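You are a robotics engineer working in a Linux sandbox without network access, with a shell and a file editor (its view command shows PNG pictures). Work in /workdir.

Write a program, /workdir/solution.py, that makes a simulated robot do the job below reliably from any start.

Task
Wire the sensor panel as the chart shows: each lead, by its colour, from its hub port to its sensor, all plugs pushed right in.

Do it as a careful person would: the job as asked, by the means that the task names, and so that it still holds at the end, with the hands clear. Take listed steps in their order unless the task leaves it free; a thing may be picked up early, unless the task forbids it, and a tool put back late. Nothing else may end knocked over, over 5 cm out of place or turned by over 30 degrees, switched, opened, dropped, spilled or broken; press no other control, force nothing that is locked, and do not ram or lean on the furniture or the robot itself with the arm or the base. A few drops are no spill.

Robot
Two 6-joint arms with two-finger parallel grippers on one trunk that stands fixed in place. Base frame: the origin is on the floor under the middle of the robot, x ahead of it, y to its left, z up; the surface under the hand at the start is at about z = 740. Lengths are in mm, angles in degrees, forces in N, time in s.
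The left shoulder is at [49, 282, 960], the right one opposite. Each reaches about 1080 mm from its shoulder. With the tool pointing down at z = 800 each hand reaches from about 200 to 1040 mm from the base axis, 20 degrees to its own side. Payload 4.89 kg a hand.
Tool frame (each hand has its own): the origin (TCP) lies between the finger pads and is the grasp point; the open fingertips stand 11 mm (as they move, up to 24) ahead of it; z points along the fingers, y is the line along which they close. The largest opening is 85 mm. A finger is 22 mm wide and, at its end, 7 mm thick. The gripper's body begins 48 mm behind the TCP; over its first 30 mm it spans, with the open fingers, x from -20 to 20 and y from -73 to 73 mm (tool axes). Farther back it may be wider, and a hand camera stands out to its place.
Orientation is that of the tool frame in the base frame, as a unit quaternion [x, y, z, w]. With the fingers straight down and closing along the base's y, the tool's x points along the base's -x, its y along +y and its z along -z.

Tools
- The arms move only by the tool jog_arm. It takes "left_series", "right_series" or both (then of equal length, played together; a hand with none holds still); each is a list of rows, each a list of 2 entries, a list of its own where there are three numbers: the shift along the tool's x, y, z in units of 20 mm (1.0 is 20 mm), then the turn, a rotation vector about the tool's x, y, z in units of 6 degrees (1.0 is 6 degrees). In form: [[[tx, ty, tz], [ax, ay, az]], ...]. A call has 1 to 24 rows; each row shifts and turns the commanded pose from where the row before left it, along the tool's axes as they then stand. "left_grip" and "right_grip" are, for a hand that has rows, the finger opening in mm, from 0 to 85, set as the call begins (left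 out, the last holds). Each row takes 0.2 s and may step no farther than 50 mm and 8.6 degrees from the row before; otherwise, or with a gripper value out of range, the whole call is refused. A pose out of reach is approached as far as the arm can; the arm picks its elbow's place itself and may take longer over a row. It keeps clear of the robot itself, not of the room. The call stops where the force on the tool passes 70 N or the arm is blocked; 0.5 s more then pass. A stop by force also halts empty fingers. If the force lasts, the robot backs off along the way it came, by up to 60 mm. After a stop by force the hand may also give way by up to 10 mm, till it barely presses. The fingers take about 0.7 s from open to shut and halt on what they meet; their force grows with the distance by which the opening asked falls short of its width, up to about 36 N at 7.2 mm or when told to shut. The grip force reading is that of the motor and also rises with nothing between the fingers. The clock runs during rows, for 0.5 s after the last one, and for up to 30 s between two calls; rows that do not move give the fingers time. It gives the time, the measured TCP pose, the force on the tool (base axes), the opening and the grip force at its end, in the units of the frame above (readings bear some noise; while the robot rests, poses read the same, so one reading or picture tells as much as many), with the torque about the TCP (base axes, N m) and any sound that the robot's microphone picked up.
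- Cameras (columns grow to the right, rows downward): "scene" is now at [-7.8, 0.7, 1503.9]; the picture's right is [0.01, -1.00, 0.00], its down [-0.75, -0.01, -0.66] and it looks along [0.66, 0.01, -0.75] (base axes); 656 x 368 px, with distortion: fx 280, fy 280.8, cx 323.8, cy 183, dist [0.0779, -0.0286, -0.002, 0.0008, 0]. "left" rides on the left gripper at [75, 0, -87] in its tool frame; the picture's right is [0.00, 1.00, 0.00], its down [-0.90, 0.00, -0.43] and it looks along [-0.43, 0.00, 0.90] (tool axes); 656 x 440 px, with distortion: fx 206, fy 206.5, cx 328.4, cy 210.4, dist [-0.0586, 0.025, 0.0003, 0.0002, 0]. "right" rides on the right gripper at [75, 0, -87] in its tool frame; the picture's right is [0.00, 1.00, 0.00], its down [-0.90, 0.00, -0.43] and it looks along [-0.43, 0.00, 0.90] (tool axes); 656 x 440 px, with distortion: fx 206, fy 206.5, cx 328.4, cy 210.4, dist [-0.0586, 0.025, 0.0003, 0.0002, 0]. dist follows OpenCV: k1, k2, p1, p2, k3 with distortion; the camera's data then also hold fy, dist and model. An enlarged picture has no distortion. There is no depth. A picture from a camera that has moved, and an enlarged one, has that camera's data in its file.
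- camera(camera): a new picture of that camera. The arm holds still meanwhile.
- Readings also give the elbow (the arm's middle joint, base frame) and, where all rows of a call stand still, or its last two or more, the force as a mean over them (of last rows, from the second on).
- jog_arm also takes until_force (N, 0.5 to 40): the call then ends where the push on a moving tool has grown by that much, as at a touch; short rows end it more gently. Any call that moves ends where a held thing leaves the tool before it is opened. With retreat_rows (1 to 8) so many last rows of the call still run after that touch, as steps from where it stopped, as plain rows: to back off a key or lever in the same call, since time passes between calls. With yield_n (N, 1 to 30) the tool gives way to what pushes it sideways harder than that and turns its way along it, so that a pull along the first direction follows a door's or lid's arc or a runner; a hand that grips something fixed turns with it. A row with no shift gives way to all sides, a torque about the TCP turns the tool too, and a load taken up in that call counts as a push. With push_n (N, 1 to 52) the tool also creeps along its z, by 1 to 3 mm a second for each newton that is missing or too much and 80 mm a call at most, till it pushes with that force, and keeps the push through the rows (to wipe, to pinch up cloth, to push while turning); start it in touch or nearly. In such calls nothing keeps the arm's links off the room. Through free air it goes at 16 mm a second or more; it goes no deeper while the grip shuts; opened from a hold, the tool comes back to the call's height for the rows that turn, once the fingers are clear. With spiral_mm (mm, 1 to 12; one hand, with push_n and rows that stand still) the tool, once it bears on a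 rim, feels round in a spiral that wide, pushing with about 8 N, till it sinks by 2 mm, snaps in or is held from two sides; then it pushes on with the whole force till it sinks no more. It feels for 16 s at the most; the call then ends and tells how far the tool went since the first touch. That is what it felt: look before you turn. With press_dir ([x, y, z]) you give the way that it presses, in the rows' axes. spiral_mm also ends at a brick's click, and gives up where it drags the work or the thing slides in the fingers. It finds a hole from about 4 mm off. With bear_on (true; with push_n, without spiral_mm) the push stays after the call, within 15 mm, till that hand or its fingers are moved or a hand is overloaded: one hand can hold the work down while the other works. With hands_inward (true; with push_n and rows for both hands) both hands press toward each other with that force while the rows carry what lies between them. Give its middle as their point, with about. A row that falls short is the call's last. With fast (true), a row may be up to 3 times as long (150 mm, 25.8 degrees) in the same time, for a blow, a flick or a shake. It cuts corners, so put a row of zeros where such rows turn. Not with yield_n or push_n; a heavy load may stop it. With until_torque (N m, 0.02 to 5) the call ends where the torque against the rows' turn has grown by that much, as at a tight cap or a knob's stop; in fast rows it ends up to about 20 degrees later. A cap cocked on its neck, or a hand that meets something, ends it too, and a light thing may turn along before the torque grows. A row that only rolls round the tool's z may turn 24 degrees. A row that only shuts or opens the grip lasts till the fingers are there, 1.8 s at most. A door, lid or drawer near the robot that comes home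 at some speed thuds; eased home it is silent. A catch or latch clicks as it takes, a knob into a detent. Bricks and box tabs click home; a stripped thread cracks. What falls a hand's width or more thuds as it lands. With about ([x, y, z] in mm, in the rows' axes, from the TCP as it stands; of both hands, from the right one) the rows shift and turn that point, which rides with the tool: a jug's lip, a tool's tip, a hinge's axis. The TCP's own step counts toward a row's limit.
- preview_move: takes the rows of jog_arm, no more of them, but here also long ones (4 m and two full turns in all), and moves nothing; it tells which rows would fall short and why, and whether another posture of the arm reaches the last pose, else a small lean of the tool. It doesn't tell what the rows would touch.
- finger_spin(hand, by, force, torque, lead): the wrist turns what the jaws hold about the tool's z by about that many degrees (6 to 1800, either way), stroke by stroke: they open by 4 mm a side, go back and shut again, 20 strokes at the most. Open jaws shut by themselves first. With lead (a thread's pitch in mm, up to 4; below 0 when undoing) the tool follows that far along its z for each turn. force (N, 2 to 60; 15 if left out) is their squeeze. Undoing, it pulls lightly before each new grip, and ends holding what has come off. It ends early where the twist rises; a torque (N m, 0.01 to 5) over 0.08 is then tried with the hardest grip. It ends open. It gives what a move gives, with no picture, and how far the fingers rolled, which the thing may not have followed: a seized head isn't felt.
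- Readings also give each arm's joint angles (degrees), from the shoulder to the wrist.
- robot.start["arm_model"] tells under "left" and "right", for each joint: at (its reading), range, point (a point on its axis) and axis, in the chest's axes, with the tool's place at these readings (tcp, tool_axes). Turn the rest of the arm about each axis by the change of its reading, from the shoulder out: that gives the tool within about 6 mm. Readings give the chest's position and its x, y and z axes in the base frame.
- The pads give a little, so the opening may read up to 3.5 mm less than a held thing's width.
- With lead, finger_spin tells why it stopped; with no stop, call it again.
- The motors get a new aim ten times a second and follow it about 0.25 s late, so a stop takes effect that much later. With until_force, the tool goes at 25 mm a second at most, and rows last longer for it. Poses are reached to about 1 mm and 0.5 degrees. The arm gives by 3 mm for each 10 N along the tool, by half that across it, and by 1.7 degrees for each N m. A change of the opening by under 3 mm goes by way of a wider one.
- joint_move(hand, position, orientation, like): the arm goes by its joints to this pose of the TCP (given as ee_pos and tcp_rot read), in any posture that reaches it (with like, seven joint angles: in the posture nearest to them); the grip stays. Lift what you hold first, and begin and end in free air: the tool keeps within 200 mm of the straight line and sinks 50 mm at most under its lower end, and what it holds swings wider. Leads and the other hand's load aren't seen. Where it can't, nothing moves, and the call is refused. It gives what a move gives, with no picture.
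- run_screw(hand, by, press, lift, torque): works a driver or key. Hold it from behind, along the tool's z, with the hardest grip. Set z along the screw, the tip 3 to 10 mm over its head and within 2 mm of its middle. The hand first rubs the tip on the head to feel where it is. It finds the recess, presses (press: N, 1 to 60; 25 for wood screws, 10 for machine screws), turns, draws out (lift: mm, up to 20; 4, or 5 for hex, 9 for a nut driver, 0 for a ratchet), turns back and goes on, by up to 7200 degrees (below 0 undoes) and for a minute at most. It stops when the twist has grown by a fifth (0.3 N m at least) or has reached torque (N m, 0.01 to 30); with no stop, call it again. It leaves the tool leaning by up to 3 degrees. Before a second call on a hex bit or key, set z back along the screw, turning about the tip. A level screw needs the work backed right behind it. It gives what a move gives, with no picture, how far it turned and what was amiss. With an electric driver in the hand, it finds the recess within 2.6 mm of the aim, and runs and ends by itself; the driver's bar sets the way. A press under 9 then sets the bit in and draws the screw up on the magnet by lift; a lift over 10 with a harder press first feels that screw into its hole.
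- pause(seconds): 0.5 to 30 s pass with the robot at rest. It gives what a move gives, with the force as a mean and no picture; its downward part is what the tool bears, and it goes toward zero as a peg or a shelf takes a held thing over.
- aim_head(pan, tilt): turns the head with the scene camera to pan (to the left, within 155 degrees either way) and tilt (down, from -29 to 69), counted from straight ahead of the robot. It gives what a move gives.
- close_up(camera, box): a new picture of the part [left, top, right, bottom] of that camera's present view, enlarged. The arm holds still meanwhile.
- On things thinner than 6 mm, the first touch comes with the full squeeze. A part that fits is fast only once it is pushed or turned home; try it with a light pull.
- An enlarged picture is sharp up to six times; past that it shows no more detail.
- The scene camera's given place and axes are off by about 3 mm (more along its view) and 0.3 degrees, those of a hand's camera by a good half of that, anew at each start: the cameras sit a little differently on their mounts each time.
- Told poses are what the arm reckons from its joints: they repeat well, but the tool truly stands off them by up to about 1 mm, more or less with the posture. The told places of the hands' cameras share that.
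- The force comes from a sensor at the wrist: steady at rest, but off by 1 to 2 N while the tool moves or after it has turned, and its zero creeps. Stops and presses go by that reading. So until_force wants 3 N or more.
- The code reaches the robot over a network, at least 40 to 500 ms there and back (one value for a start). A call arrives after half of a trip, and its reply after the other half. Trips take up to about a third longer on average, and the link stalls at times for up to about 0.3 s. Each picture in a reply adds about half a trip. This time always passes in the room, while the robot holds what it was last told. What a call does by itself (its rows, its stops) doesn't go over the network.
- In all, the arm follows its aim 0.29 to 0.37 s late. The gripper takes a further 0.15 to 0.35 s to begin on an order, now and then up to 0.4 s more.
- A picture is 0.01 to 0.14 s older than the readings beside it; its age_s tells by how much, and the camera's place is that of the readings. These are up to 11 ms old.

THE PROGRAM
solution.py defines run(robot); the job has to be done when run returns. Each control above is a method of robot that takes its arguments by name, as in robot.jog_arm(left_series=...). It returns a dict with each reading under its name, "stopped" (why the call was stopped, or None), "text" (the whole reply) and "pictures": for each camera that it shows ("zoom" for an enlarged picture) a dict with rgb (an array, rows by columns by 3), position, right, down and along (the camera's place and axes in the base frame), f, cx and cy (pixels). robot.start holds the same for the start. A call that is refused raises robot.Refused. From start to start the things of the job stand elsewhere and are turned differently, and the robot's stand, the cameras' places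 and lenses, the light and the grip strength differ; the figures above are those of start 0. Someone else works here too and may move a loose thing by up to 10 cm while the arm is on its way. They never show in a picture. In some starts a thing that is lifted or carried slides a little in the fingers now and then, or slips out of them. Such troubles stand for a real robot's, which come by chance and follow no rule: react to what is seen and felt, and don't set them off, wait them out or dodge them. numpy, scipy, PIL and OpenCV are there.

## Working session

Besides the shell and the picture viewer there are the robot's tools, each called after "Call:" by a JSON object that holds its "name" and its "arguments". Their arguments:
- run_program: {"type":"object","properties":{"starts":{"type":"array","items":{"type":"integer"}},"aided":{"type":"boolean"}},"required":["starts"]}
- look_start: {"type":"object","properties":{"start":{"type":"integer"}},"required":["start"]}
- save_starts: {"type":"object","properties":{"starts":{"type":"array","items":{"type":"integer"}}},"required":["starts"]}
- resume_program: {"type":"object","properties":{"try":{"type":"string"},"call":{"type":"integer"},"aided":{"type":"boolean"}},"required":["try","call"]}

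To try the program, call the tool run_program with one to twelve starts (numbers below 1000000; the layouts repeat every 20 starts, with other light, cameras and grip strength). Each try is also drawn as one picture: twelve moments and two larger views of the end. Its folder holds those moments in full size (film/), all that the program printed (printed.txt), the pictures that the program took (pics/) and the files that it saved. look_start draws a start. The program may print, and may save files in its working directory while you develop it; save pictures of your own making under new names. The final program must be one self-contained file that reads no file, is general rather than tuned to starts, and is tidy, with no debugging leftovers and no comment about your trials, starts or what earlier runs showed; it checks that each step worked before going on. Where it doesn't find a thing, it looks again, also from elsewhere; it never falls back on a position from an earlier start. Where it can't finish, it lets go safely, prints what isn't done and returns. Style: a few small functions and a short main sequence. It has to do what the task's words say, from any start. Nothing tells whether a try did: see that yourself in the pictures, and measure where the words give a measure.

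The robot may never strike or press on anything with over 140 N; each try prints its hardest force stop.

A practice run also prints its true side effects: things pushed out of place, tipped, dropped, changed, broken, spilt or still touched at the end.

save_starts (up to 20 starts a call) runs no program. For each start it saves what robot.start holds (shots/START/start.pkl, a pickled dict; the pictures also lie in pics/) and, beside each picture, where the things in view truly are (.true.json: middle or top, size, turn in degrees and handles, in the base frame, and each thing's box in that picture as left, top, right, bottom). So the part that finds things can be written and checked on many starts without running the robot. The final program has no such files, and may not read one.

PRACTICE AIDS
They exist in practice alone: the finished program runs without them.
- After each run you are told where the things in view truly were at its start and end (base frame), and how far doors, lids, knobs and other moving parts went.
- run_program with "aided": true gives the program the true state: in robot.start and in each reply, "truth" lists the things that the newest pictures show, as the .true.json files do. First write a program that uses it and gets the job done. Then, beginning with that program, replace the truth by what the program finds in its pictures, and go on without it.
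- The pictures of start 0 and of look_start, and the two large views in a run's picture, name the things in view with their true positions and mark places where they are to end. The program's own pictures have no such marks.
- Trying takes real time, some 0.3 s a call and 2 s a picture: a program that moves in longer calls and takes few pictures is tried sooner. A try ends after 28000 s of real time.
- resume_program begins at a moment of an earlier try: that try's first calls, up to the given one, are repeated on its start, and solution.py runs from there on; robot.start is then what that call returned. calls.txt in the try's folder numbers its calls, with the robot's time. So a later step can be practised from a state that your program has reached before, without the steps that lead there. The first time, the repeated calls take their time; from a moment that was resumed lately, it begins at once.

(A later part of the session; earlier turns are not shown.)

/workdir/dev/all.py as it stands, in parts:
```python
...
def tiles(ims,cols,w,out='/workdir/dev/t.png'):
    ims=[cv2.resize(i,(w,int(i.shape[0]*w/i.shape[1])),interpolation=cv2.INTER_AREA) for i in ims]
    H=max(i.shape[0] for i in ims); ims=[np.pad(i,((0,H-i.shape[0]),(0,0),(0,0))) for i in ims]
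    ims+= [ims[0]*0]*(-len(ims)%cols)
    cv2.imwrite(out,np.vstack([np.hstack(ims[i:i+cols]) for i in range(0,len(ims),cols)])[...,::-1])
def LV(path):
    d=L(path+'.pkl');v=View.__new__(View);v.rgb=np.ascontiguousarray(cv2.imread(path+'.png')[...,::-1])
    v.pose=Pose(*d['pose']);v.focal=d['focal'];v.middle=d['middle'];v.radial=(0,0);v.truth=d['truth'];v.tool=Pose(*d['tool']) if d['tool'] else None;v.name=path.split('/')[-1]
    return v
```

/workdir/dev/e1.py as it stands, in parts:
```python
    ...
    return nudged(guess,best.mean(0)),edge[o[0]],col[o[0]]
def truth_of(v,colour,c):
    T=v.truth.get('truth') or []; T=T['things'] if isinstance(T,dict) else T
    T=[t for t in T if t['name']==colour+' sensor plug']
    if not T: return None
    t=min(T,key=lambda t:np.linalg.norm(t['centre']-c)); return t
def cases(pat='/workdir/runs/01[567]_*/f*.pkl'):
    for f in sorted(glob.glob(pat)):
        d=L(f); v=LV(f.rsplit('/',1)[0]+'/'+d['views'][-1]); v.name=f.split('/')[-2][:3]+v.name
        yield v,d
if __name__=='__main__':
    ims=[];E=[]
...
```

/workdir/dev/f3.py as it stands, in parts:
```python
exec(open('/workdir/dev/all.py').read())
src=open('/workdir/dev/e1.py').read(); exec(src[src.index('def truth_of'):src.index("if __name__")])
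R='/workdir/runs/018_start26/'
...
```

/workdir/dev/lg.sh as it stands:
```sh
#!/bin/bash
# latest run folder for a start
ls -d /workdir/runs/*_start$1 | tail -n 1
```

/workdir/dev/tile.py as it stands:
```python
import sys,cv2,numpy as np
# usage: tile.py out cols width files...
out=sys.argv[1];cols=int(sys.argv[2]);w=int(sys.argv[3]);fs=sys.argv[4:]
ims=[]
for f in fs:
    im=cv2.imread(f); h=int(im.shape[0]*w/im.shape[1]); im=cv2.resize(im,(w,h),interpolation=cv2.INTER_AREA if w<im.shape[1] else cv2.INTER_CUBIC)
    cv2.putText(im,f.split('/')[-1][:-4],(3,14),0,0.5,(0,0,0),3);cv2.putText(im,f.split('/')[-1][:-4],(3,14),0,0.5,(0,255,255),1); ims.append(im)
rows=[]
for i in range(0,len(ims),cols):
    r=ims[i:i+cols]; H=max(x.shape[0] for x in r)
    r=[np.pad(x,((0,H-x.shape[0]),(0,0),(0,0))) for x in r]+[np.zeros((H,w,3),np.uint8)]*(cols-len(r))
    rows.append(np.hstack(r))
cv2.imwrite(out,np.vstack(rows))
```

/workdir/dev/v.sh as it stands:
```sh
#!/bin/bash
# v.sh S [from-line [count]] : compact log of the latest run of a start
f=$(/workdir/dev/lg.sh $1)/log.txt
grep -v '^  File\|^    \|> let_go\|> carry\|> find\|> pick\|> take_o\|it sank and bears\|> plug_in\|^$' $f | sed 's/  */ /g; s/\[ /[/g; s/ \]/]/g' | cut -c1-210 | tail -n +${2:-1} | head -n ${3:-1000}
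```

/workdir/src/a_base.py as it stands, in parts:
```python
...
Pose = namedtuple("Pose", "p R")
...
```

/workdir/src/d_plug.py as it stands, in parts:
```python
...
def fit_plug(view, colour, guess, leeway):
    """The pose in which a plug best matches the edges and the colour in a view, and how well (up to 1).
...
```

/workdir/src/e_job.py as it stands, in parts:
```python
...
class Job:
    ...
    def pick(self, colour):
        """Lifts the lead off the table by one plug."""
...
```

View /workdir/dev/t.png

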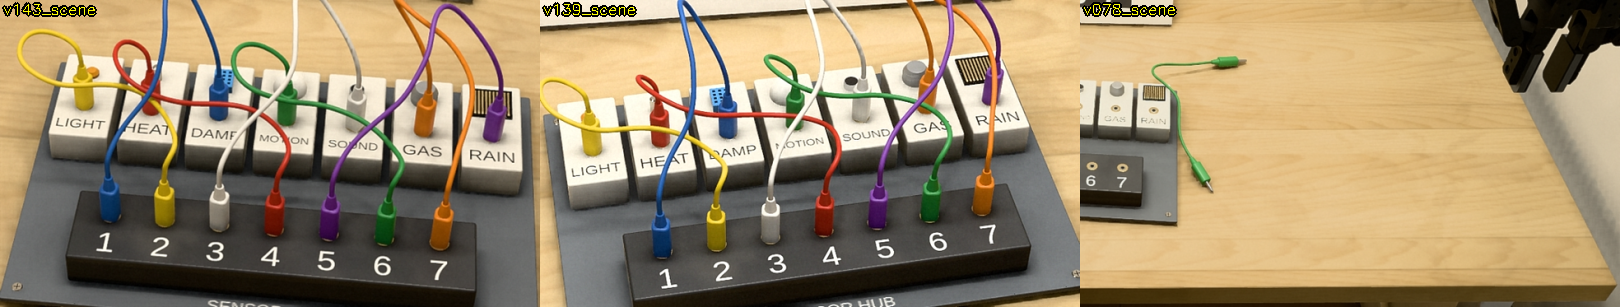

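```bash
cd /workdir && R=runs/019_start3; ls $R/v0[0-2]* | grep png | tr '\n' ' ' | sed 's#runs/019_start3/##g'; python3 dev/tile.py dev/t.png 4 400 $R/v010_scene.png $R/v013_scene.png $R/v021_scene.png $R/f027_right.jpg $R/v042_right.png $R/v044_left.png $R/f028_right.jpg $R/v002_left.png; dev/v.sh 3 | grep -A3 'lift_clear right' | head -8 | cut -c1-250; dev/v.sh 1 | sed -n '/wire green/,$p' | tail -n +25 | head -8
```

```text
v001_scene.png v002_left.png v003_left.png v004_left.png v005_left.png v006_right.png v007_right.png v008_right.png v009_right.png v010_scene.png v011_scene.png v012_scene.png v013_scene.png v014_scene.png v015_scene.png v016_right.png v017_right.png v018_right.png v019_right.png v020_scene.png v021_scene.png v022_scene.png v023_scene.png v024_right.png v025_right.png v026_right.png v027_right.png v028_right.png v029_left.png [340s c181 p48] > lift_clear right
[344s c183 p48] right hand out of reach, approached as far as the arm can: row 6 (row 6: joint 3 at its end (1 is at the shoulder); short by 19.0 mm and 5.0 degrees)
[345s c184 p48] right hand out of reach, approached as far as the arm can: row 1 (row 1: joint 3 at its end (1 is at the shoulder); short by 19.0 mm and 5.0 degrees)
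[346s c185 p48] right hand out of reach, approached as far as the arm can: row 1 (row 1: joint 3 at its end (1 is at the shoulder); short by 18.0 mm and 5.0 degrees)
--
[351s c188 p48] > lift_clear right
[355s c190 p48] right hand out of reach, approached as far as the arm can: row 5 (row 5: joint 3 at its end (1 is at the shoulder); short by 21.0 mm and 1.0 degrees)
[356s c191 p48] right hand out of reach, approached as far as the arm can: row 1 (row 1: joint 3 at its end (1 is at the shoulder); short by 19.0 mm and 1.0 degrees)
[408s c267 p81] right hand out of reach, approached as far as the arm can: row 4 (row 4: joint 3 at its end (1 is at the shoulder); short by 11.0 mm and 4.0 degrees)
[409s c268 p81] right hand out of reach, approached as far as the arm can: row 1 (row 1: joint 3 at its end (1 is at the shoulder); short by 10.0 mm and 3.0 degrees)
[410s c269 p81] right hand out of reach, approached as far as the arm can: row 1 (row 1: joint 3 at its end (1 is at the shoulder); short by 9.0 mm and 2.0 degrees)
[410s c269 p81] TROUBLE a hand cannot get where it is to go
[410s c269 p81] > recover green
[418s c274 p81] right hand out of reach, approached as far as the arm can: row 1 (row 1: joint 3 at its end (1 is at the shoulder); short by 8.0 mm and 0.0 degrees)
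[419s c275 p81] right hand out of reach, approached as far as the arm can: row 1 (row 1: joint 3 at its end (1 is at the shoulder); short by 11.0 mm and 0.0 degrees)
[423s c279 p84] cand [700.2 -158.4 746.9] 199 [0.68, 0.58] 0.08
```

View /workdir/dev/t.png

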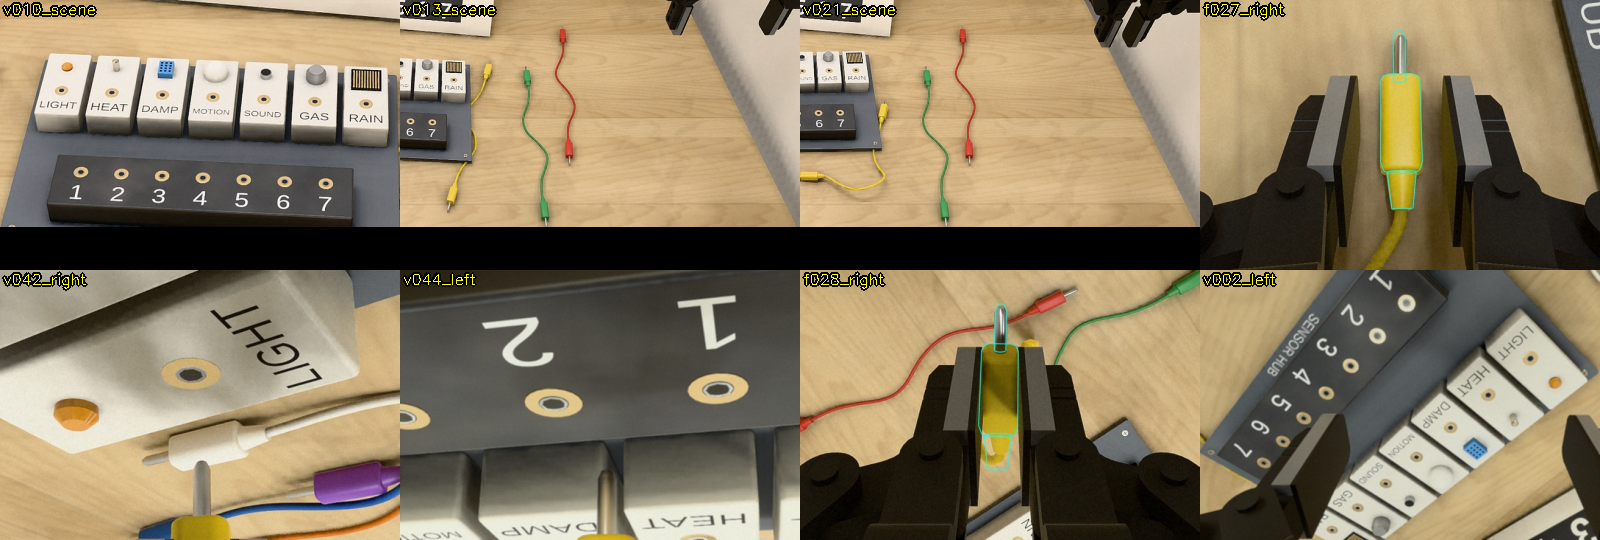

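```bash
cd /workdir && cat > dev/f4.py <<'EOF'
exec(open('/workdir/dev/all.py').read())
R='/workdir/runs/019_start3/'
ims=[LV(R+n).rgb[60:330,0:240] for n in ('v013_scene','v021_scene')]+[LV(R+n).rgb for n in ('v007_right','v016_right')]
tiles(ims,4,400)
for s in range(20):
    T=json.load(open(f'shots/{s}/pics/000_scene.true.json'))['things']
    if s==3: print([t['name'] for t in T]); print(T[0])
EOF
python3 dev/f4.py; grep -n 'thud' -B2 -A2 runs/019_start3/calls.txt | cut -c1-300 | head; ls runs/019_start3/film
```

```text
['blue sensor lead', 'blue sensor plug', 'blue sensor plug', 'yellow sensor lead', 'yellow sensor plug', 'yellow sensor plug', 'white sensor lead', 'white sensor plug', 'white sensor plug', 'red sensor lead', 'red sensor plug', 'red sensor plug', 'purple sensor lead', 'purple sensor plug', 'purple sensor plug', 'green sensor lead']
{'name': 'blue sensor lead', 'centre': [734.0, 292.0, 746.0], 'corners': [[846.0, 321.0, 746.0], [846.0, 321.0, 746.0], [621.0, 263.0, 746.0], [621.0, 263.0, 746.0]], 'top_z': 753.0, 'box': [241, 151, 251, 193]}
00_0s.png
01_19s.png
02_38s.png
03_63s.png
04_87s.png
05_103s.png
06_133s.png
07_158s.png
08_202s.png
09_270s.png
10_329s.png
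11_389s.png
```

View /workdir/dev/t.png

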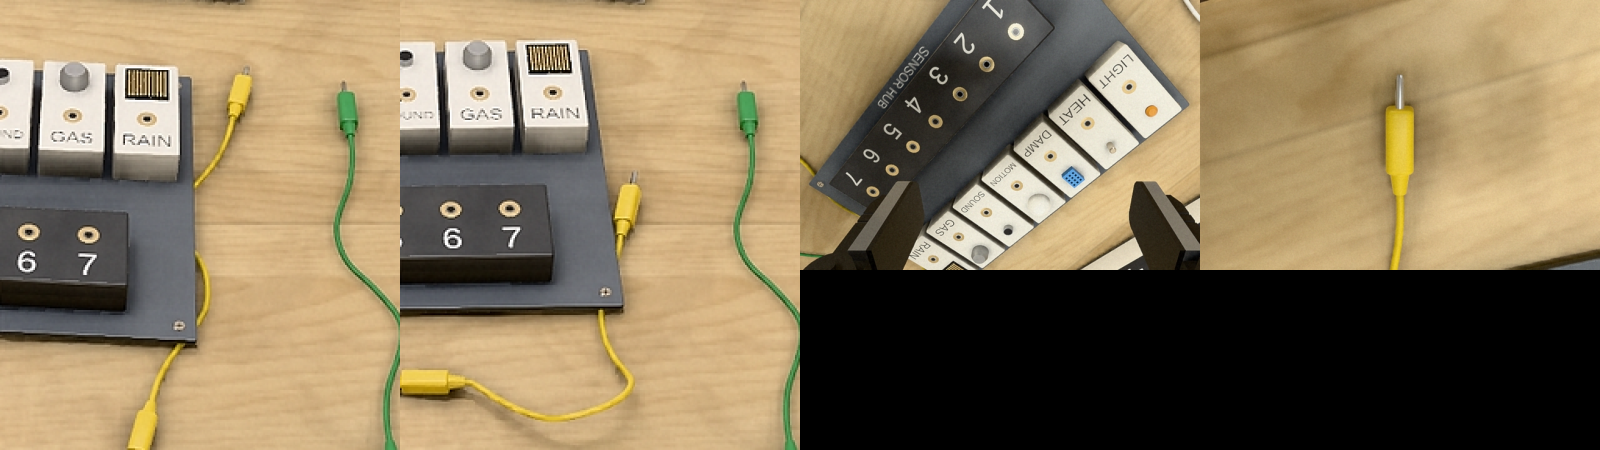

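```bash
cd /workdir
cat dev/kin.py; for s in 2 8; do grep -h 'jack \|tip \|width' runs/019_start$s/log.txt | awk '{$1=$2=$3="";print}' | sed 's/  */ /g' | tr '\n' ';' | sed 's/heard: snap/S/g' | cut -c1-1900; echo; done
cat > dev/f5.py <<'EOF'
exec(open('/workdir/dev/all.py').read())
src=open('/workdir/dev/e1.py').read(); exec(src[src.index('def truth_of'):src.index("if __name__")])
for v,d in cases('/workdir/runs/01[789]_start[23]*/f*.pkl'):
    if list(d['leeway'])[1]!=0.5: continue
    g=Pose(*d['guess']); t=truth_of(v,d['colour'],g.p)
    if not t or np.linalg.norm(t['centre']-g.p)>15: continue
    p0,m0=fit_plug(v,d['colour'],g,[1,0.5,3,1,3,1]); p,m=fit_plug(v,d['colour'],g,[3,0.5,5,1,25,1])
    tl=lambda p:round(float(np.degrees(np.arccos(-p.R[2,2]))))
    print(v.name[2:7],d['colour'][:2],t['tilt'],f'{tl(p0)}/{m0:.2f} {tl(p)}/{m:.2f} d{np.linalg.norm(p.p-p0.p):.1f}',end=' | ')
EOF
python3 dev/f5.py
```

```text
exec(open('/workdir/dev/all.py').read())
AM=L('/workdir/shots/0/start.pkl')['arm_model']
def fk(hand,q):
    m=AM[hand];T=Pose(np.array([0,0,960.]),np.eye(3));pts=[];axes=[]
    for i in range(7):
        p=np.array(m['point'][i]);a=np.array(m['axis'][i])
        pts.append(placed(T,p));axes.append(T.R@a)
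        R=turn(*(a*(q[i]-m['at'][i])));T=compose(T,Pose(p-R@p,R))
    return compose(T,Pose(np.array(m['tcp']),np.array(m['tool_axes']).T)),np.array(pts),np.array(axes)
def ik(hand,goal,q0=None):
    q0=np.array(AM[hand]['at'] if q0 is None else q0,float);rg=np.array(AM[hand]['range']);rg[2]=[-1,1]
    def f(q):
        T=fk(hand,q)[0];return np.r_[T.p-goal.p,3*Rotation.from_matrix(T.R.T@goal.R).as_rotvec(degrees=True)]
    r=least_squares(f,np.clip(q0,rg[:,0]+.01,rg[:,1]-.01),bounds=rg.T);return r.x,np.linalg.norm(r.fun)
def miny(hand,q):
    T,p,a=fk(hand,q);return min(p[3,1]-60,p[4,1]-45,p[5,1]-55,p[6,1]-45)
WALL={0:104,1:79,2:84,3:76,4:77,5:90,6:79,7:94,8:117,9:76,10:107,11:103,12:91,13:106,14:102,15:75,16:94,17:104,18:73,19:75}
WALL={k:-300-v*1000/270-12 for k,v in WALL.items()}
 width 10.8 43.0; width 10.8 43.3; jack [-0.4 0. 0. ] 1.08; tip [ 1.3 1.6 -14.8] [-1.1 4.3 2.8] S; jack [ 0.4 -0.1 0. ] 1.63; tip [ -0.1 -0.7 -14.5] [ 0.6 -0.6 2.1] S; width 10.8 42.7; width 11.1 42.6; jack [-0.2 -0.2 0. ] 1.16; tip [ 1.4 2. -15. ] [0.1 4.1 3.9] S; jack [0.2 0. 0. ] 1.61; tip [ -0.6 -0.9 -14.9] [ 1.1 -0.5 1.6] S; width 10.8 42.5; width 11.1 42.8; jack [-0.1 0. 0. ] 1.07; tip [ 0.7 0.4 -14.5] [0.8 0.3 1.5] S; jack [0.5 0.1 0. ] 1.69; tip [ 0.3 -1.2 -14.7] [ 2.2 2.8 -2.4] S; width 10.8 43.0; width 11.1 43.3; jack [ 0.1 -0.1 0. ] 1.18; tip [ 0.9 0.9 -14.7] [-0.8 3.5 4. ] S; jack [ 0.8 -0.1 0. ] 1.57; tip [ -1.2 -0.7 -14.3] [ 1.1 -0.7 2.5] S; width 10.8 42.3; width 10.8 42.4; jack [ 0.1 -0.1 0. ] 1.12; tip [ 0.4 -0.1 -14.4] [0.8 1.2 1. ] S; jack [0.2 0. 0. ] 1.6; tip [ 0.6 -1. -14. ] [ 2.5 3.5 -0.4] S; width 10.8 42.4; width 11.1 43.2; jack [0.4 0. 0. ] 1.15; tip [ 0.2 -0.4 -14.6] [0.9 0.1 2.3] S; jack [0.5 0. 0. ] 1.69; tip [ -0.3 -0.6 -15.1] [2.2 4.3 0.1] S; width 10.8 42.7; width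 11.1 42.4; jack [0.4 0. 0. ] 1.21; tip [ 0.5 -0.1 -14.7] [ 1.6 -0.7 1.2] S; jack [0.5 0.1 0. ] 1.33; tip [ -0.1 -0.8 -14.3] [ 1.8 4. -0.6] S;

 width 11.2 37.4; width 11.2 37.3; jack [ 0.6 -0.5 0. ] 1.05; tip [ 0.9 2.2 -14.9] [ 3. -2.7 4.6] S; jack [-0.1 0.1 0. ] 1.51; tip [ 0.8 0.5 -15.2] [-2.4 -0.4 2.6] S; width 10.8 37.1; width 11.6 37.3; jack [ 0.8 -0.2 0. ] 1.15; tip [ 0.4 1. -14.4] [ 5.2 -9. 4.3] S; jack [-0.1 0.5 0. ] 1.44; tip [ 0.9 0.2 -14.8] [-1.6 -1.3 1.7] S; width 10.8 36.9; width 10.8 36.4; jack [ 0.5 -0.4 0. ] 1.09; tip [ -0.1 0.9 -15.1] [ 0.8 -0.3 1.2] S; jack [-0.2 0.2 0. ] 1.46; tip [ 2. 0.3 -14.7] [-4.9 0.4 -5.7] S; width 10.8 37.3; width 11.2 36.8; jack [ 0.6 -0.2 0. ] 1.13; tip [ 0.4 2.1 -14.6] [ 2.5 -1.4 6.3] S; jack [0.2 0.2 0. ] 1.4; tip [ -0.3 0.6 -14.6] [-1.7 -0.8 2.5] S; width 10.8 36.7; width 10.8 36.3; jack [ 0.1 -0.6 0. ] 1.11; tip [ -0.3 0.5 -14.6] [-0.3 0.4 1.7] S; jack [-0.1 0.4 0. ] 1.46; tip [ 1.6 0.1 -14.8] [-5.7 -0.6 -4.7] S; width 10.8 37.1; width 11.2 36.7; jack [ 0.2 -0.4 0. ] 1.13; tip [ 0.4 1.6 -15.7] [ 0.5 -0.7 2.5] S; jack [-0.4 0.4 0. ] 1.41; tip [ 1.3 0.3 -14.6] [-5.5 -0.4 -4.8] S; width 10.8 36.9; width 11.2 36.7; jack [ 0. -0.1 0. ] 1.16; tip [ -0.1 0.6 -14.4] [0.5 0.5 1.5] S; jack [-0.4 0.4 0. ] 1.26; tip [ 1.3 0.4 -14.3] [-4.7 0.4 -4.5] S;

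7v016 ye 60 58/0.58 59/0.58 d0.4 | 7v020 ye 3 1/0.62 4/0.62 d2.3 | 7v022 ye 0 1/0.73 1/0.73 d1.2 | 7v029 re 57 59/0.73 60/0.73 d0.1 | 7v033 re 3 0/0.70 1/0.70 d0.4 | 7v035 re 6 2/0.70 9/0.69 d0.8 | 7v042 bl 57 57/0.78 56/0.77 d0.4 | 7v046 bl 2 1/0.72 3/0.72 d0.1 | 7v048 bl 0 1/0.67 1/0.68 d0.3 | 7v068 wh 57 56/0.69 56/0.69 d0.1 | 7v071 wh 58 57/0.69 56/0.70 d0.5 | 7v074 wh 57 57/0.68 58/0.68 d0.1 | 7v082 wh 39 56/0.62 37/0.64 d0.8 | 7v085 wh 40 57/0.62 44/0.67 d2.0 | 7v088 wh 39 59/0.66 43/0.66 d0.5 | 7v096 wh 58 57/0.69 58/0.69 d0.6 | 7v099 wh 60 57/0.71 62/0.67 d1.2 | 8v020 ye 60 58/0.65 64/0.66 d1.0 | 8v025 ye 1 0/0.58 2/0.59 d1.2 | 8v027 ye 1 1/0.69 1/0.69 d0.2 | 8v038 re 57 57/0.72 57/0.72 d0.2 | 8v043 re 1 0/0.69 1/0.71 d0.7 | 8v045 re 2 0/0.70 0/0.70 d1.0 | 8v056 bl 57 57/0.74 59/0.74 d1.6 | 8v061 bl 4 2/0.69 4/0.69 d0.5 | 8v063 bl 1 0/0.67 1/0.67 d0.4 | 8v094 wh 58 57/0.63 57/0.64 d0.9 | 8v099 wh 2 1/0.36 9/0.35 d2.8 | 8v100 wh 55 56/0.56 54/0.56 d0.9 | 8v103 wh 55 55/0.64 50/0.65 d1.2 | 8v108 wh 1 1/0.39 3/0.37 d1.0 | 8v109 wh 55 55/0.58 54/0.58 d0.5 | 8v122 wh 48 57/0.48 16/0.52 d8.5 | 8v124 wh 48 55/0.47 49/0.48 d0.6 | 8v126 wh 48 54/0.47 16/0.51 d7.5 | 9v021 ye 58 57/0.68 56/0.68 d0.1 | 9v026 ye 1 1/0.67 1/0.67 d1.0 | 9v028 ye 0 1/0.66 2/0.66 d0.7 | 9v039 re 62 58/0.72 63/0.73 d0.3 | 9v044 re 4 1/0.72 3/0.73 d0.2 | 9v046 re 2 2/0.69 4/0.70 d0.3 | 9v057 bl 58 57/0.75 57/0.75 d0.1 | 9v062 bl 1 0/0.74 1/0.74 d0.0 | 9v064 bl 1 0/0.66 0/0.67 d0.1 | 9v098 wh 58 57/0.66 57/0.66 d0.3 | 9v103 wh 1 1/0.35 94/0.63 d17.3 | 9v105 wh 2 0/0.59 14/0.58 d0.3 | 9v134 pu 58 58/0.73 58/0.73 d0.4 | 9v139 pu 0 0/0.65 2/0.65 d0.4 | 9v141 pu 1 0/0.70 1/0.70 d0.1 | 9v028 ye 104 57/0.64 41/0.67 d1.5 | 9v033 ye 59 58/0.71 58/0.72 d0.4 | 9v036 ye 59 58/0.72 62/0.73 d1.3 | 9v041 ye 5 2/0.64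 6/0.64 d0.6 | 9v043 ye 2 2/0.71 3/0.71 d0.2 | 9v045 ye 0 1/0.70 2/0.70 d0.5 | 9v047 ye 1 0/0.70 1/0.70 d0.3 | 
```

```bash
cd /workdir && wc -l src/*.py dev/hooks.py && cat src/a_base.py src/b_rig.py
```

```text
  143 src/a_base.py
   87 src/b_rig.py
  104 src/c_panel.py
  108 src/d_plug.py
  324 src/e_job.py
   66 dev/hooks.py
  832 total
"""Wire the sensor panel as its chart shows.

One hand picks a lead up by a plug, the other hand takes the plug that then hangs from it,
and the right hand plugs in at the sensor, the left one at the hub.
Lengths are in mm, angles in degrees, forces in N.
"""
import itertools
from collections import namedtuple

import cv2
import numpy as np
from scipy.optimize import least_squares
from scipy.spatial import ConvexHull
from scipy.spatial.transform import Rotation

UP = np.array([0.0, 0.0, 1.0])
SIDE = {"left": 1, "right": -1}
OTHER = {"left": "right", "right": "left"}

# The panel in its own frame (x away from the robot): seven hub ports, then seven sensors.
JACKS = np.array([[x, pitch * (3 - i), 0.0] for x, pitch in ((-48, 34), (48, 45)) for i in range(7)])
JACK_HEIGHT = 30.6
NOMINAL_TABLE = 740.0

# Lead colours as hue, hue tolerance and least chroma in CIE Lab. White has no hue.
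HUES = {"red": (36, 14, 22), "orange": (62, 10, 40), "yellow": (92, 11, 42),
        "green": (143, 28, 16), "blue": (272, 24, 18), "purple": (318, 20, 20)}
COLOURS = [*HUES, "white"]
WOOD = (80, 20, 14)

# A plug in its own frame: the origin is the middle of its square body, z runs along the pin.
PLUG_WIDTH = 11.0
PIN_TIP = np.array([0.0, 0.0, 27.0])

Pose = namedtuple("Pose", "p R")


class Trouble(Exception):
    """A step did not work out."""


# ---------------------------------------------------------------- geometry

def turn(*vector):
    return Rotation.from_rotvec(vector, degrees=True).as_matrix()


def wrapped(angle):
    return (angle + 180) % 360 - 180


def heading(azimuth):
    return turn(0, 0, azimuth)[:, 0]


def azimuth_of(vector):
    return np.degrees(np.arctan2(vector[1], vector[0])) % 360


def attitude(azimuth, lean=0.0):
    """Fingers down, the camera on the side given by azimuth, the hand leaning to that side."""
    return turn(0, 0, azimuth) @ turn(180, 0, 0) @ turn(0, -lean, 0)


def placed(pose, points):
    return pose.p + np.asarray(points) @ pose.R.T


def compose(a, b):
    return Pose(placed(a, b.p), a.R @ b.R)


def inverse(a):
    return Pose(-a.R.T @ a.p, a.R.T)


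def nudged(pose, change):
    """The pose after a shift (change[:3]) and a turn (change[3:]) in its own axes."""
    return compose(pose, Pose(np.asarray(change[:3], float), turn(*change[3:])))


def block(middle, half):
    return middle + np.array(list(itertools.product((-1, 1), repeat=3))) * half


# ---------------------------------------------------------------- pictures

class View:
    """A picture with its camera's pose (x right, y down, z along) and lens."""

    def __init__(self, picture):
        self.rgb = picture["rgb"]
        axes = np.stack([picture[name] for name in ("right", "down", "along")], axis=1)
        self.pose = Pose(np.array(picture["position"], float), axes)
        self.focal = np.array([picture["f"], picture.get("fy", picture["f"])])
        self.middle = np.array([picture["cx"], picture["cy"]])
        self.radial = picture.get("dist", (0, 0))[:2]

    def project(self, points, pose=None):
        pose = pose or self.pose
        local = (np.asarray(points) - pose.p) @ pose.R
        flat = local[..., :2] / np.maximum(local[..., 2:], 1.0)
        r2 = np.minimum((flat ** 2).sum(-1, keepdims=True), 4.0)
        return flat * (1 + self.radial[0] * r2 + self.radial[1] * r2 ** 2) * self.focal + self.middle

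    def ray(self, pixel):
        """The direction through a pixel of an enlarged (so undistorted) picture."""
        way = self.pose.R @ np.append((pixel - self.middle) / self.focal, 1.0)
        return way / np.linalg.norm(way)

    def scale(self, point):
        """Pixels to the millimetre at that point."""
        return self.focal[0] / ((point - self.pose.p) @ self.pose.R[:, 2])

    def sample(self, image, points):
        """What an image of this view's size shows at those points."""
        pixels = self.project(np.array(points, ndmin=3)).astype(np.float32)
        return cv2.remap(image, pixels, None, cv2.INTER_LINEAR)

    def plan(self, middle, half, scale):
        """The level square round middle, seen from above: rows run along x, columns along y."""
        steps = np.arange(-round(half * scale), round(half * scale) + 1) / scale
        x, y = np.meshgrid(steps, steps, indexing="ij")
        return self.sample(self.rgb, middle + np.stack([x, y, 0 * x], -1))


def disc(diameter):
    size = 2 * int(diameter / 2) + 1
    return cv2.getStructuringElement(cv2.MORPH_ELLIPSE, (size, size))


def pixel_values(image, pixels):
    return cv2.remap(image, pixels.astype(np.float32), None, cv2.INTER_LINEAR, borderMode=cv2.BORDER_REPLICATE)


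def colour_mask(rgb, colour, slack=0):
    lab = cv2.cvtColor(cv2.GaussianBlur(rgb.astype(np.float32) / 255, (0, 0), 0.7), cv2.COLOR_RGB2Lab)
    light, chroma = lab[..., 0], np.hypot(lab[..., 1], lab[..., 2])
    if colour == "white":
        return ((chroma < 10 + 0.1 * light + slack) & (light > 42 - 2 * slack)).astype(np.uint8)
    hue, tolerance, least = WOOD if colour == "wood" else HUES[colour]
    off = wrapped(np.degrees(np.arctan2(lab[..., 2], lab[..., 1])) - hue)
    return ((np.abs(off) < tolerance) & (chroma > least - slack)).astype(np.uint8)


# ---------------------------------------------------------------- the robot

def rows_between(start, goal, count):
    """Equal rows for jog_arm that lead straight from one pose to another."""
    spin = Rotation.from_matrix(start.R.T @ goal.R).as_rotvec(degrees=True) / count
    shift = start.R.T @ (goal.p - start.p) / count
    return [[(turn(*-spin * i) @ shift / 20).tolist(), (spin / 6).tolist()] for i in range(count)]


def gap(a, b):
    """The distance and the angle between two poses."""
    return np.linalg.norm(a.p - b.p), np.degrees(Rotation.from_matrix(a.R.T @ b.R).magnitude())


class Rig:
    """The robot with its latest readings and what is known of its cameras."""

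    def __init__(self, robot):
        self.robot, self.reading, self.heard = robot, dict(robot.start), ""
        self.lens = {name: View(self.call("camera", camera=name)["pictures"][name]) for name in ("scene", *SIDE)}
        self.mount = {hand: compose(inverse(self.pose(hand)), self.lens[hand].pose) for hand in SIDE}
        self.mount_error = dict.fromkeys(self.lens, np.zeros(6))

    def call(self, control, **arguments):
        try:
            self.reading.update(getattr(self.robot, control)(**arguments))
        except self.robot.Refused as refusal:
            raise Trouble(f"{control} was refused: {refusal}") from refusal
        self.heard += "".join(line for line in self.reading["text"].splitlines() if "heard" in line)
        return self.reading

    def pose(self, hand):
        return Pose(np.array(self.reading[hand + "_ee_pos"], float),
                    Rotation.from_quat(self.reading[hand + "_tcp_rot"]).as_matrix())

    def force(self, hand):
        return np.array(self.reading[hand + "_contact_force"], float)

    def width(self, hand):
        return self.reading[hand + "_gripper_width"]

    def wrist_turn(self, hand, azimuth):
        """The turn toward an azimuth that the wrist's range allows, for a hand that points down."""
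        joint = self.reading[hand + "_joint angles"][-1]
        wanted = joint + SIDE[hand] * (azimuth - azimuth_of(self.pose(hand).R[:, 0]))
        return SIDE[hand] * (np.clip(wrapped(wanted), -165, 165) - joint)

    def jog(self, goals, step=40, still=0, **options):
        """Straight moves of one hand or both. Gives the reason if the robot stopped them."""
        gaps = np.array([gap(self.pose(hand), goal) for hand, goal in goals.items()])
        count = int((gaps / [step, min(8, step / 3)]).max()) + 1
        series = {hand: rows_between(self.pose(hand), goal, count) + [[[0, 0, 0], [0, 0, 0]]] * still
                  for hand, goal in goals.items()}
        for first in range(0, count + still, 24):
            rows = {hand + "_series": series[hand][first:first + 24] for hand in goals}
            if self.call("jog_arm", **rows, **options)["stopped"]:
                break
        return self.reading["stopped"]

    def move(self, step=40, within=3.0, gently=False, **goals):
        """Moves through free air, repeated till each hand is within that distance of its goal."""
        for _ in range(3):
            stopped = self.jog(goals, step, **({"until_force": 12} if gently else {}))
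            gaps = np.array([gap(self.pose(hand), goal) for hand, goal in goals.items()])
            if stopped or (gaps.max(0) < [within, 1.5]).all():
                break
        if stopped or (gaps.max(0) > [3.0, 2.0]).any():
            raise Trouble(stopped or "a hand cannot get where it is to go")

    def grip(self, hand, opening):
        if abs(self.width(hand) - opening) < 1:
            return
        self.jog({hand: self.pose(hand)}, still=1, **{hand + "_grip": opening})

    def look(self, camera, points):
        """An enlarged view of those points."""
        lens = self.lens[camera]
        pose = compose(self.pose(camera), self.mount[camera]) if camera in SIDE else lens.pose
        pixels = np.clip(lens.project(points, pose), 0, lens.rgb.shape[1::-1])
        if np.ptp(pixels, axis=0).min() < 8:
            raise Trouble(f"the place is out of the {camera} camera's view")
        box = [int(edge) for edge in (*pixels.min(0), *pixels.max(0))]
        view = View(self.call("close_up", camera=camera, box=box)["pictures"]["zoom"])
        view.pose = nudged(view.pose, self.mount_error[camera])
        return view
```

```bash
cd /workdir && cat src/c_panel.py src/d_plug.py
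```

```text
# ---------------------------------------------------------------- the panel

def ring_edge(radius, scale, width):
    """A filter for a circular edge that is brighter outside than inside."""
    steps = np.arange(-round(8 * scale), round(8 * scale) + 1) / scale
    off = np.hypot(*np.meshgrid(steps, steps)) - radius
    kernel = off * np.exp(-0.5 * (off / width) ** 2)
    kernel /= np.where(kernel > 0, kernel[kernel > 0].sum(), -kernel[kernel < 0].sum())
    return kernel.astype(np.float32)


def jack_likeness(plan, scale, on_hub):
    """How much each spot looks like a gold ring round a hole, on black or on white."""
    width = max(0.35, 0.8 / scale)
    red, _, blue = cv2.split(np.log(plan.astype(np.float32) + 15))
    rim = ring_edge(6.0, scale, width)
    outer = cv2.filter2D(red, -1, -rim) if on_hub else cv2.filter2D(blue, -1, rim)
    inner = cv2.filter2D(red, -1, ring_edge(2.0, scale, width))
    return outer + inner


def search_panel(view, middle, half):
    """The panel's pose in a view, found by its pattern of jacks, and how well they match."""
    plan = view.plan(middle, half, 1)
    maps = [np.clip(jack_likeness(plan, 1, on_hub), -0.4, 0.4) for on_hub in (True, False)]
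    maps = [np.pad(cv2.dilate(m, disc(3)), 160) for m in maps]
    size, best = len(plan), (-np.inf, None)
    for yaw in np.arange(-40, 40.1, 1.0):
        corners = np.round(JACKS @ turn(0, 0, yaw).T).astype(int) + 160
        score = sum(maps[k // 7][i:i + size, j:j + size] for k, (i, j, _) in enumerate(corners)) / 14
        i, j = np.unravel_index(score.argmax(), score.shape)
        if score[i, j] > best[0]:
            best = score[i, j], Pose(middle + [i - half, j - half, 0], turn(0, 0, yaw))
    return best


def spot_jack(view, guess, on_hub, reach):
    """The middle of the jack within reach of a guess, and how clearly it shows."""
    scale = 8
    likeness = jack_likeness(view.plan(guess, reach + 8, scale), scale, on_hub)
    likeness = likeness[8 * scale:-8 * scale, 8 * scale:-8 * scale]
    i, j = np.unravel_index(likeness.argmax(), likeness.shape)
    return guess + [i / scale - reach, j / scale - reach, 0], likeness[i, j]


def fit_panel(views, panel):
    """The panel's pose and the error of the camera's mount, from several views of the jacks."""
    def residuals(x, sightings):
        jacks = placed(nudged(panel, [*x[6:9], 0, 0, x[9]]), JACKS)
        errors = [view.project(jacks[k], nudged(view.pose, x[:6])) - pixel for view, k, pixel in sightings]
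        return np.concatenate([*errors, x[:3] * 0.2, x[3:6] * 2])

    x = np.zeros(10)
    for reach in (8, 2):
        jacks, sightings = placed(nudged(panel, [*x[6:9], 0, 0, x[9]]), JACKS), []
        for view, k in itertools.product(views, range(14)):
            point, clarity = spot_jack(view, jacks[k], k < 7, reach + 2)
            if clarity > 0.8:
                sightings.append((view, k, view.project(point)))
        x = least_squares(residuals, x, args=(sightings,), loss="soft_l1", f_scale=0.5).x
    if (np.abs(residuals(x, sightings)[:-6]).reshape(-1, 2).max(1) < 1.5).sum() < 6 * len(views):
        raise Trouble("the jacks do not show clearly")
    return nudged(panel, [*x[6:9], 0, 0, x[9]]), x[:6]


# ---------------------------------------------------------------- the chart

# The chart's dots in its own plane: seven at the hub ports, then seven at the sensors.
CHART_DOTS = np.array([[pitch * (i - 3), y, 0.0] for y, pitch in ((0, 42.0), (-147, 55.5)) for i in range(7)])


def line_ends(view, colour, board):
    """The pixels of the lower and the upper dot of the chart's line of that colour."""
    mask = colour_mask(view.rgb, colour) & board
    depth = cv2.distanceTransform(mask, cv2.DIST_L2, 5)
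    count, _, stats, middles = cv2.connectedComponentsWithStats((depth > 0.75 * depth.max()).astype(np.uint8))
    if count < 3:
        raise Trouble(f"the chart shows no {colour} line")
    rows = middles[1:, 1]
    return middles[1 + rows.argmax()], middles[1 + rows.argmin()]


def decode_chart(view):
    """For each colour, the indices in JACKS of its hub port and of its sensor."""
    paper = colour_mask(view.rgb, "white")
    outlines = cv2.findContours(paper, cv2.RETR_EXTERNAL, cv2.CHAIN_APPROX_NONE)[0]
    board = cv2.drawContours(np.zeros_like(paper), [max(outlines, key=cv2.contourArea)], 0, 1, -1)
    ends = np.array([line_ends(view, colour, board) for colour in HUES])
    ranks = ends[..., 0].argsort(0).argsort(0)
    rays = (ends.reshape(-1, 2) - view.middle) / view.focal

    # The white line, which does not stand out, takes the pair of dots that the others leave.
    fits = []
    for white in itertools.product(range(7), repeat=2):
        dots = np.vstack([ranks + (ranks >= white), white]) + [0, 7]
        error = cv2.solvePnPGeneric(CHART_DOTS[dots[:-1].ravel()], rays, np.eye(3), None,
                                    flags=cv2.SOLVEPNP_IPPE)[3].min()
        fits.append((error / np.ptp(rays[:, 0]), dots.tolist()))
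    (error, dots), (runner_up, _) = sorted(fits)[:2]
    if error > 0.6 * runner_up:
        raise Trouble("the chart does not show clearly")
    return dict(zip(COLOURS, dots))



# ---------------------------------------------------------------- plugs

def ring(radius, z):
    return [[*radius * heading(angle)[:2], z] for angle in range(0, 360, 30)]


def rounded_block(half, radius):
    ways = np.array([way for way in itertools.product((-1, 0, 1), repeat=3) if any(way)], float)
    ways /= np.linalg.norm(ways, axis=1, keepdims=True)
    return (block(0, np.subtract(half, radius))[:, None] + radius * ways).reshape(-1, 3)


# The convex parts of a plug: its body, the strain relief and the pin.
PLUG_PARTS = [rounded_block([5.4, 5.4, 13], 2.2), np.array(ring(3.8, -13) + ring(2.7, -22)),
              np.array(ring(1.75, 12) + ring(1.75, 25) + ring(0.9, 27))]
PLUG_CORE = np.array([[0.0, y, z] for z in (-9, -3, 3, 9) for y in (-3, 0, 3)])
LEAST_MATCH = 0.42


def outline(view, plug):
    """Points on a plug's outline in a view (in the plug's frame), and the outline's normals (pixels for 1 mm)."""
    hulls = [ConvexHull(view.project(placed(plug, part)), qhull_options="QJ") for part in PLUG_PARTS]
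    scale, points, normals = view.scale(plug.p), [], []
    for part, hull in zip(PLUG_PARTS, hulls):
        for (a, b), side in zip(hull.simplices, hull.equations):
            count = round(np.linalg.norm(hull.points[a] - hull.points[b]) / scale)
            points += [part[a] + (i + 0.5) / count * (part[b] - part[a]) for i in range(count)]
            normals += [side[:2] * scale] * count
    outside = view.project(placed(plug, points)) + 0.4 * np.array(normals)
    free = np.all([(outside @ hull.equations[:, :2].T + hull.equations[:, 2]).max(1) > 0 for hull in hulls], axis=0)
    return np.array(points)[free], np.array(normals)[free]


def edge_strength(tones, pixels, normals):
    """From 0 to 1, how clearly the picture changes along these normals rather than across them."""
    across, along = (np.linalg.norm(pixel_values(tones, pixels + way) - pixel_values(tones, pixels - way), axis=-1)
                     for way in (normals, normals[..., ::-1] * [-1, 1]))
    return across / (across + 2 * along + 0.03)


def fit_plug(view, colour, guess, leeway):
    """The pose in which a plug best matches the edges and the colour in a view, and how well (up to 1).

    leeway tells by how much the guess may be off along and about each of its axes.
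    Poses are drawn at random, each round more closely about the best of the round before.
    """
    logs = np.log(cv2.GaussianBlur(view.rgb.astype(np.float32), (0, 0), 1.0) + 20)
    tones = logs - 0.6 * logs.mean(2, keepdims=True)       # shadows count for less than colours
    mask = colour_mask(view.rgb, colour, slack=7).astype(np.float32)
    random, best = np.random.default_rng(0), np.zeros((1, 6))
    for spread in [spread for spread in (40, 12, 6, 4, 2.5, 1.5, 1, 0.5, 0.25) if spread < 2 * max(leeway)]:
        count = int(800 + 700 * spread)
        spreads = np.minimum(leeway, np.repeat([spread, 2 * spread], 3)) * random.uniform(0.3, 1.3, (count, 1))
        trials = np.vstack([best, random.choice(best, count) + random.normal(0, spreads)])
        axes = guess.R @ Rotation.from_rotvec(trials[:, 3:], degrees=True).as_matrix()
        points, normals = outline(view, nudged(guess, best[0]))
        pixels = view.project(placed(guess, trials[:, None, :3]) + np.vstack([points, PLUG_CORE]) @ axes.swapaxes(1, 2))
        edges = edge_strength(tones, pixels[:, :len(points)], normals * np.clip(spread / 3, 0.4, 1.2))
        match = edges.mean(1) + 0.3 * (pixel_values(mask, pixels[:, len(points):]).mean(1) - 1)
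        order = np.argsort(0.008 * ((trials / leeway) ** 2).sum(1) - match)
        best = trials[order[:count // 100 + 20]]
    return nudged(guess, best.mean(0)), match[order[0]]


def lying(middle, azimuth):
    """A plug on a level surface, its x axis up."""
    return Pose(middle, turn(0, 0, azimuth) @ turn(0, 90, 0) @ turn(0, 0, 180))


def plug_filter(azimuth):
    """A filter for a lying plug: the body is filled, a cable leaves at the back, the sides and the front are free."""
    x, y = np.mgrid[-32:33, -32:33]
    along, aside, _ = np.einsum("ij,i...->j...", turn(0, 0, azimuth), [x, y, 0 * x])
    zones = ((1.0, -13, 13, 0, 5.5), (-0.8, -13, 13, 8, 13), (-0.5, 17, 28, 0, 6), (0.3, -28, -15, 0, 2.5))
    masks = [(back < along) & (along < front) & (inner <= abs(aside)) & (abs(aside) < outer)
             for _, back, front, inner, outer in zones]
    return sum(zone[0] * mask / mask.sum() for zone, mask in zip(zones, masks)).astype(np.float32)


def clutter(view, plug, near, far, back=-14, front=8):
    """The share of the table that is not bare, from near to far on both sides of a lying plug."""
    points = [[[-3, side * y, z] for side in (-1, 1) for y in np.arange(near, far)] for z in range(back, front)]
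    rgb = view.sample(view.rgb, placed(plug, points))
    return 1 - (colour_mask(rgb, "wood") & ~colour_mask(rgb, "yellow") & ~colour_mask(rgb, "orange")).mean()


def lying_plugs(view, colour, middle, half):
    """What looks like a plug of that colour in the level square round middle, the likeliest first."""
    mask = cv2.GaussianBlur(colour_mask(view.plan(middle, half, 1), colour).astype(np.float32), (0, 0), 1.5)
    scores = np.array([cv2.filter2D(mask, -1, plug_filter(azimuth)) for azimuth in range(0, 360, 6)])
    best = scores.max(0)
    peaks = np.argwhere((best > 0.75) & (best == cv2.dilate(best, disc(31))))
    plugs = [(best[i, j], lying(middle + [i - half, j - half, 0], 6 * scores[:, i, j].argmax())) for i, j in peaks]
    plugs = [(score - clutter(view, plug, 11, 24), plug) for score, plug in plugs]
    return [plug for score, plug in sorted(plugs, key=lambda entry: -entry[0]) if score > 0.65]


def crossing(views, plugs):
    """A plug's pose where the lines of sight to its ends cross, given its pose in each of the views."""
    ends = []
    for end in (-PIN_TIP, PIN_TIP):
        rays = [placed(plug, end) - view.pose.p for view, plug in zip(views, plugs)]
        across = [np.eye(3) - np.outer(ray, ray) / (ray @ ray) for ray in rays]
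        ends.append(np.linalg.solve(sum(across), sum(a @ view.pose.p for a, view in zip(across, views))))
    tilt = Rotation.align_vectors(ends[1] - ends[0], plugs[-1].R[:, 2])[0]
    return Pose(np.mean(ends, axis=0), tilt.as_matrix() @ plugs[-1].R)
```

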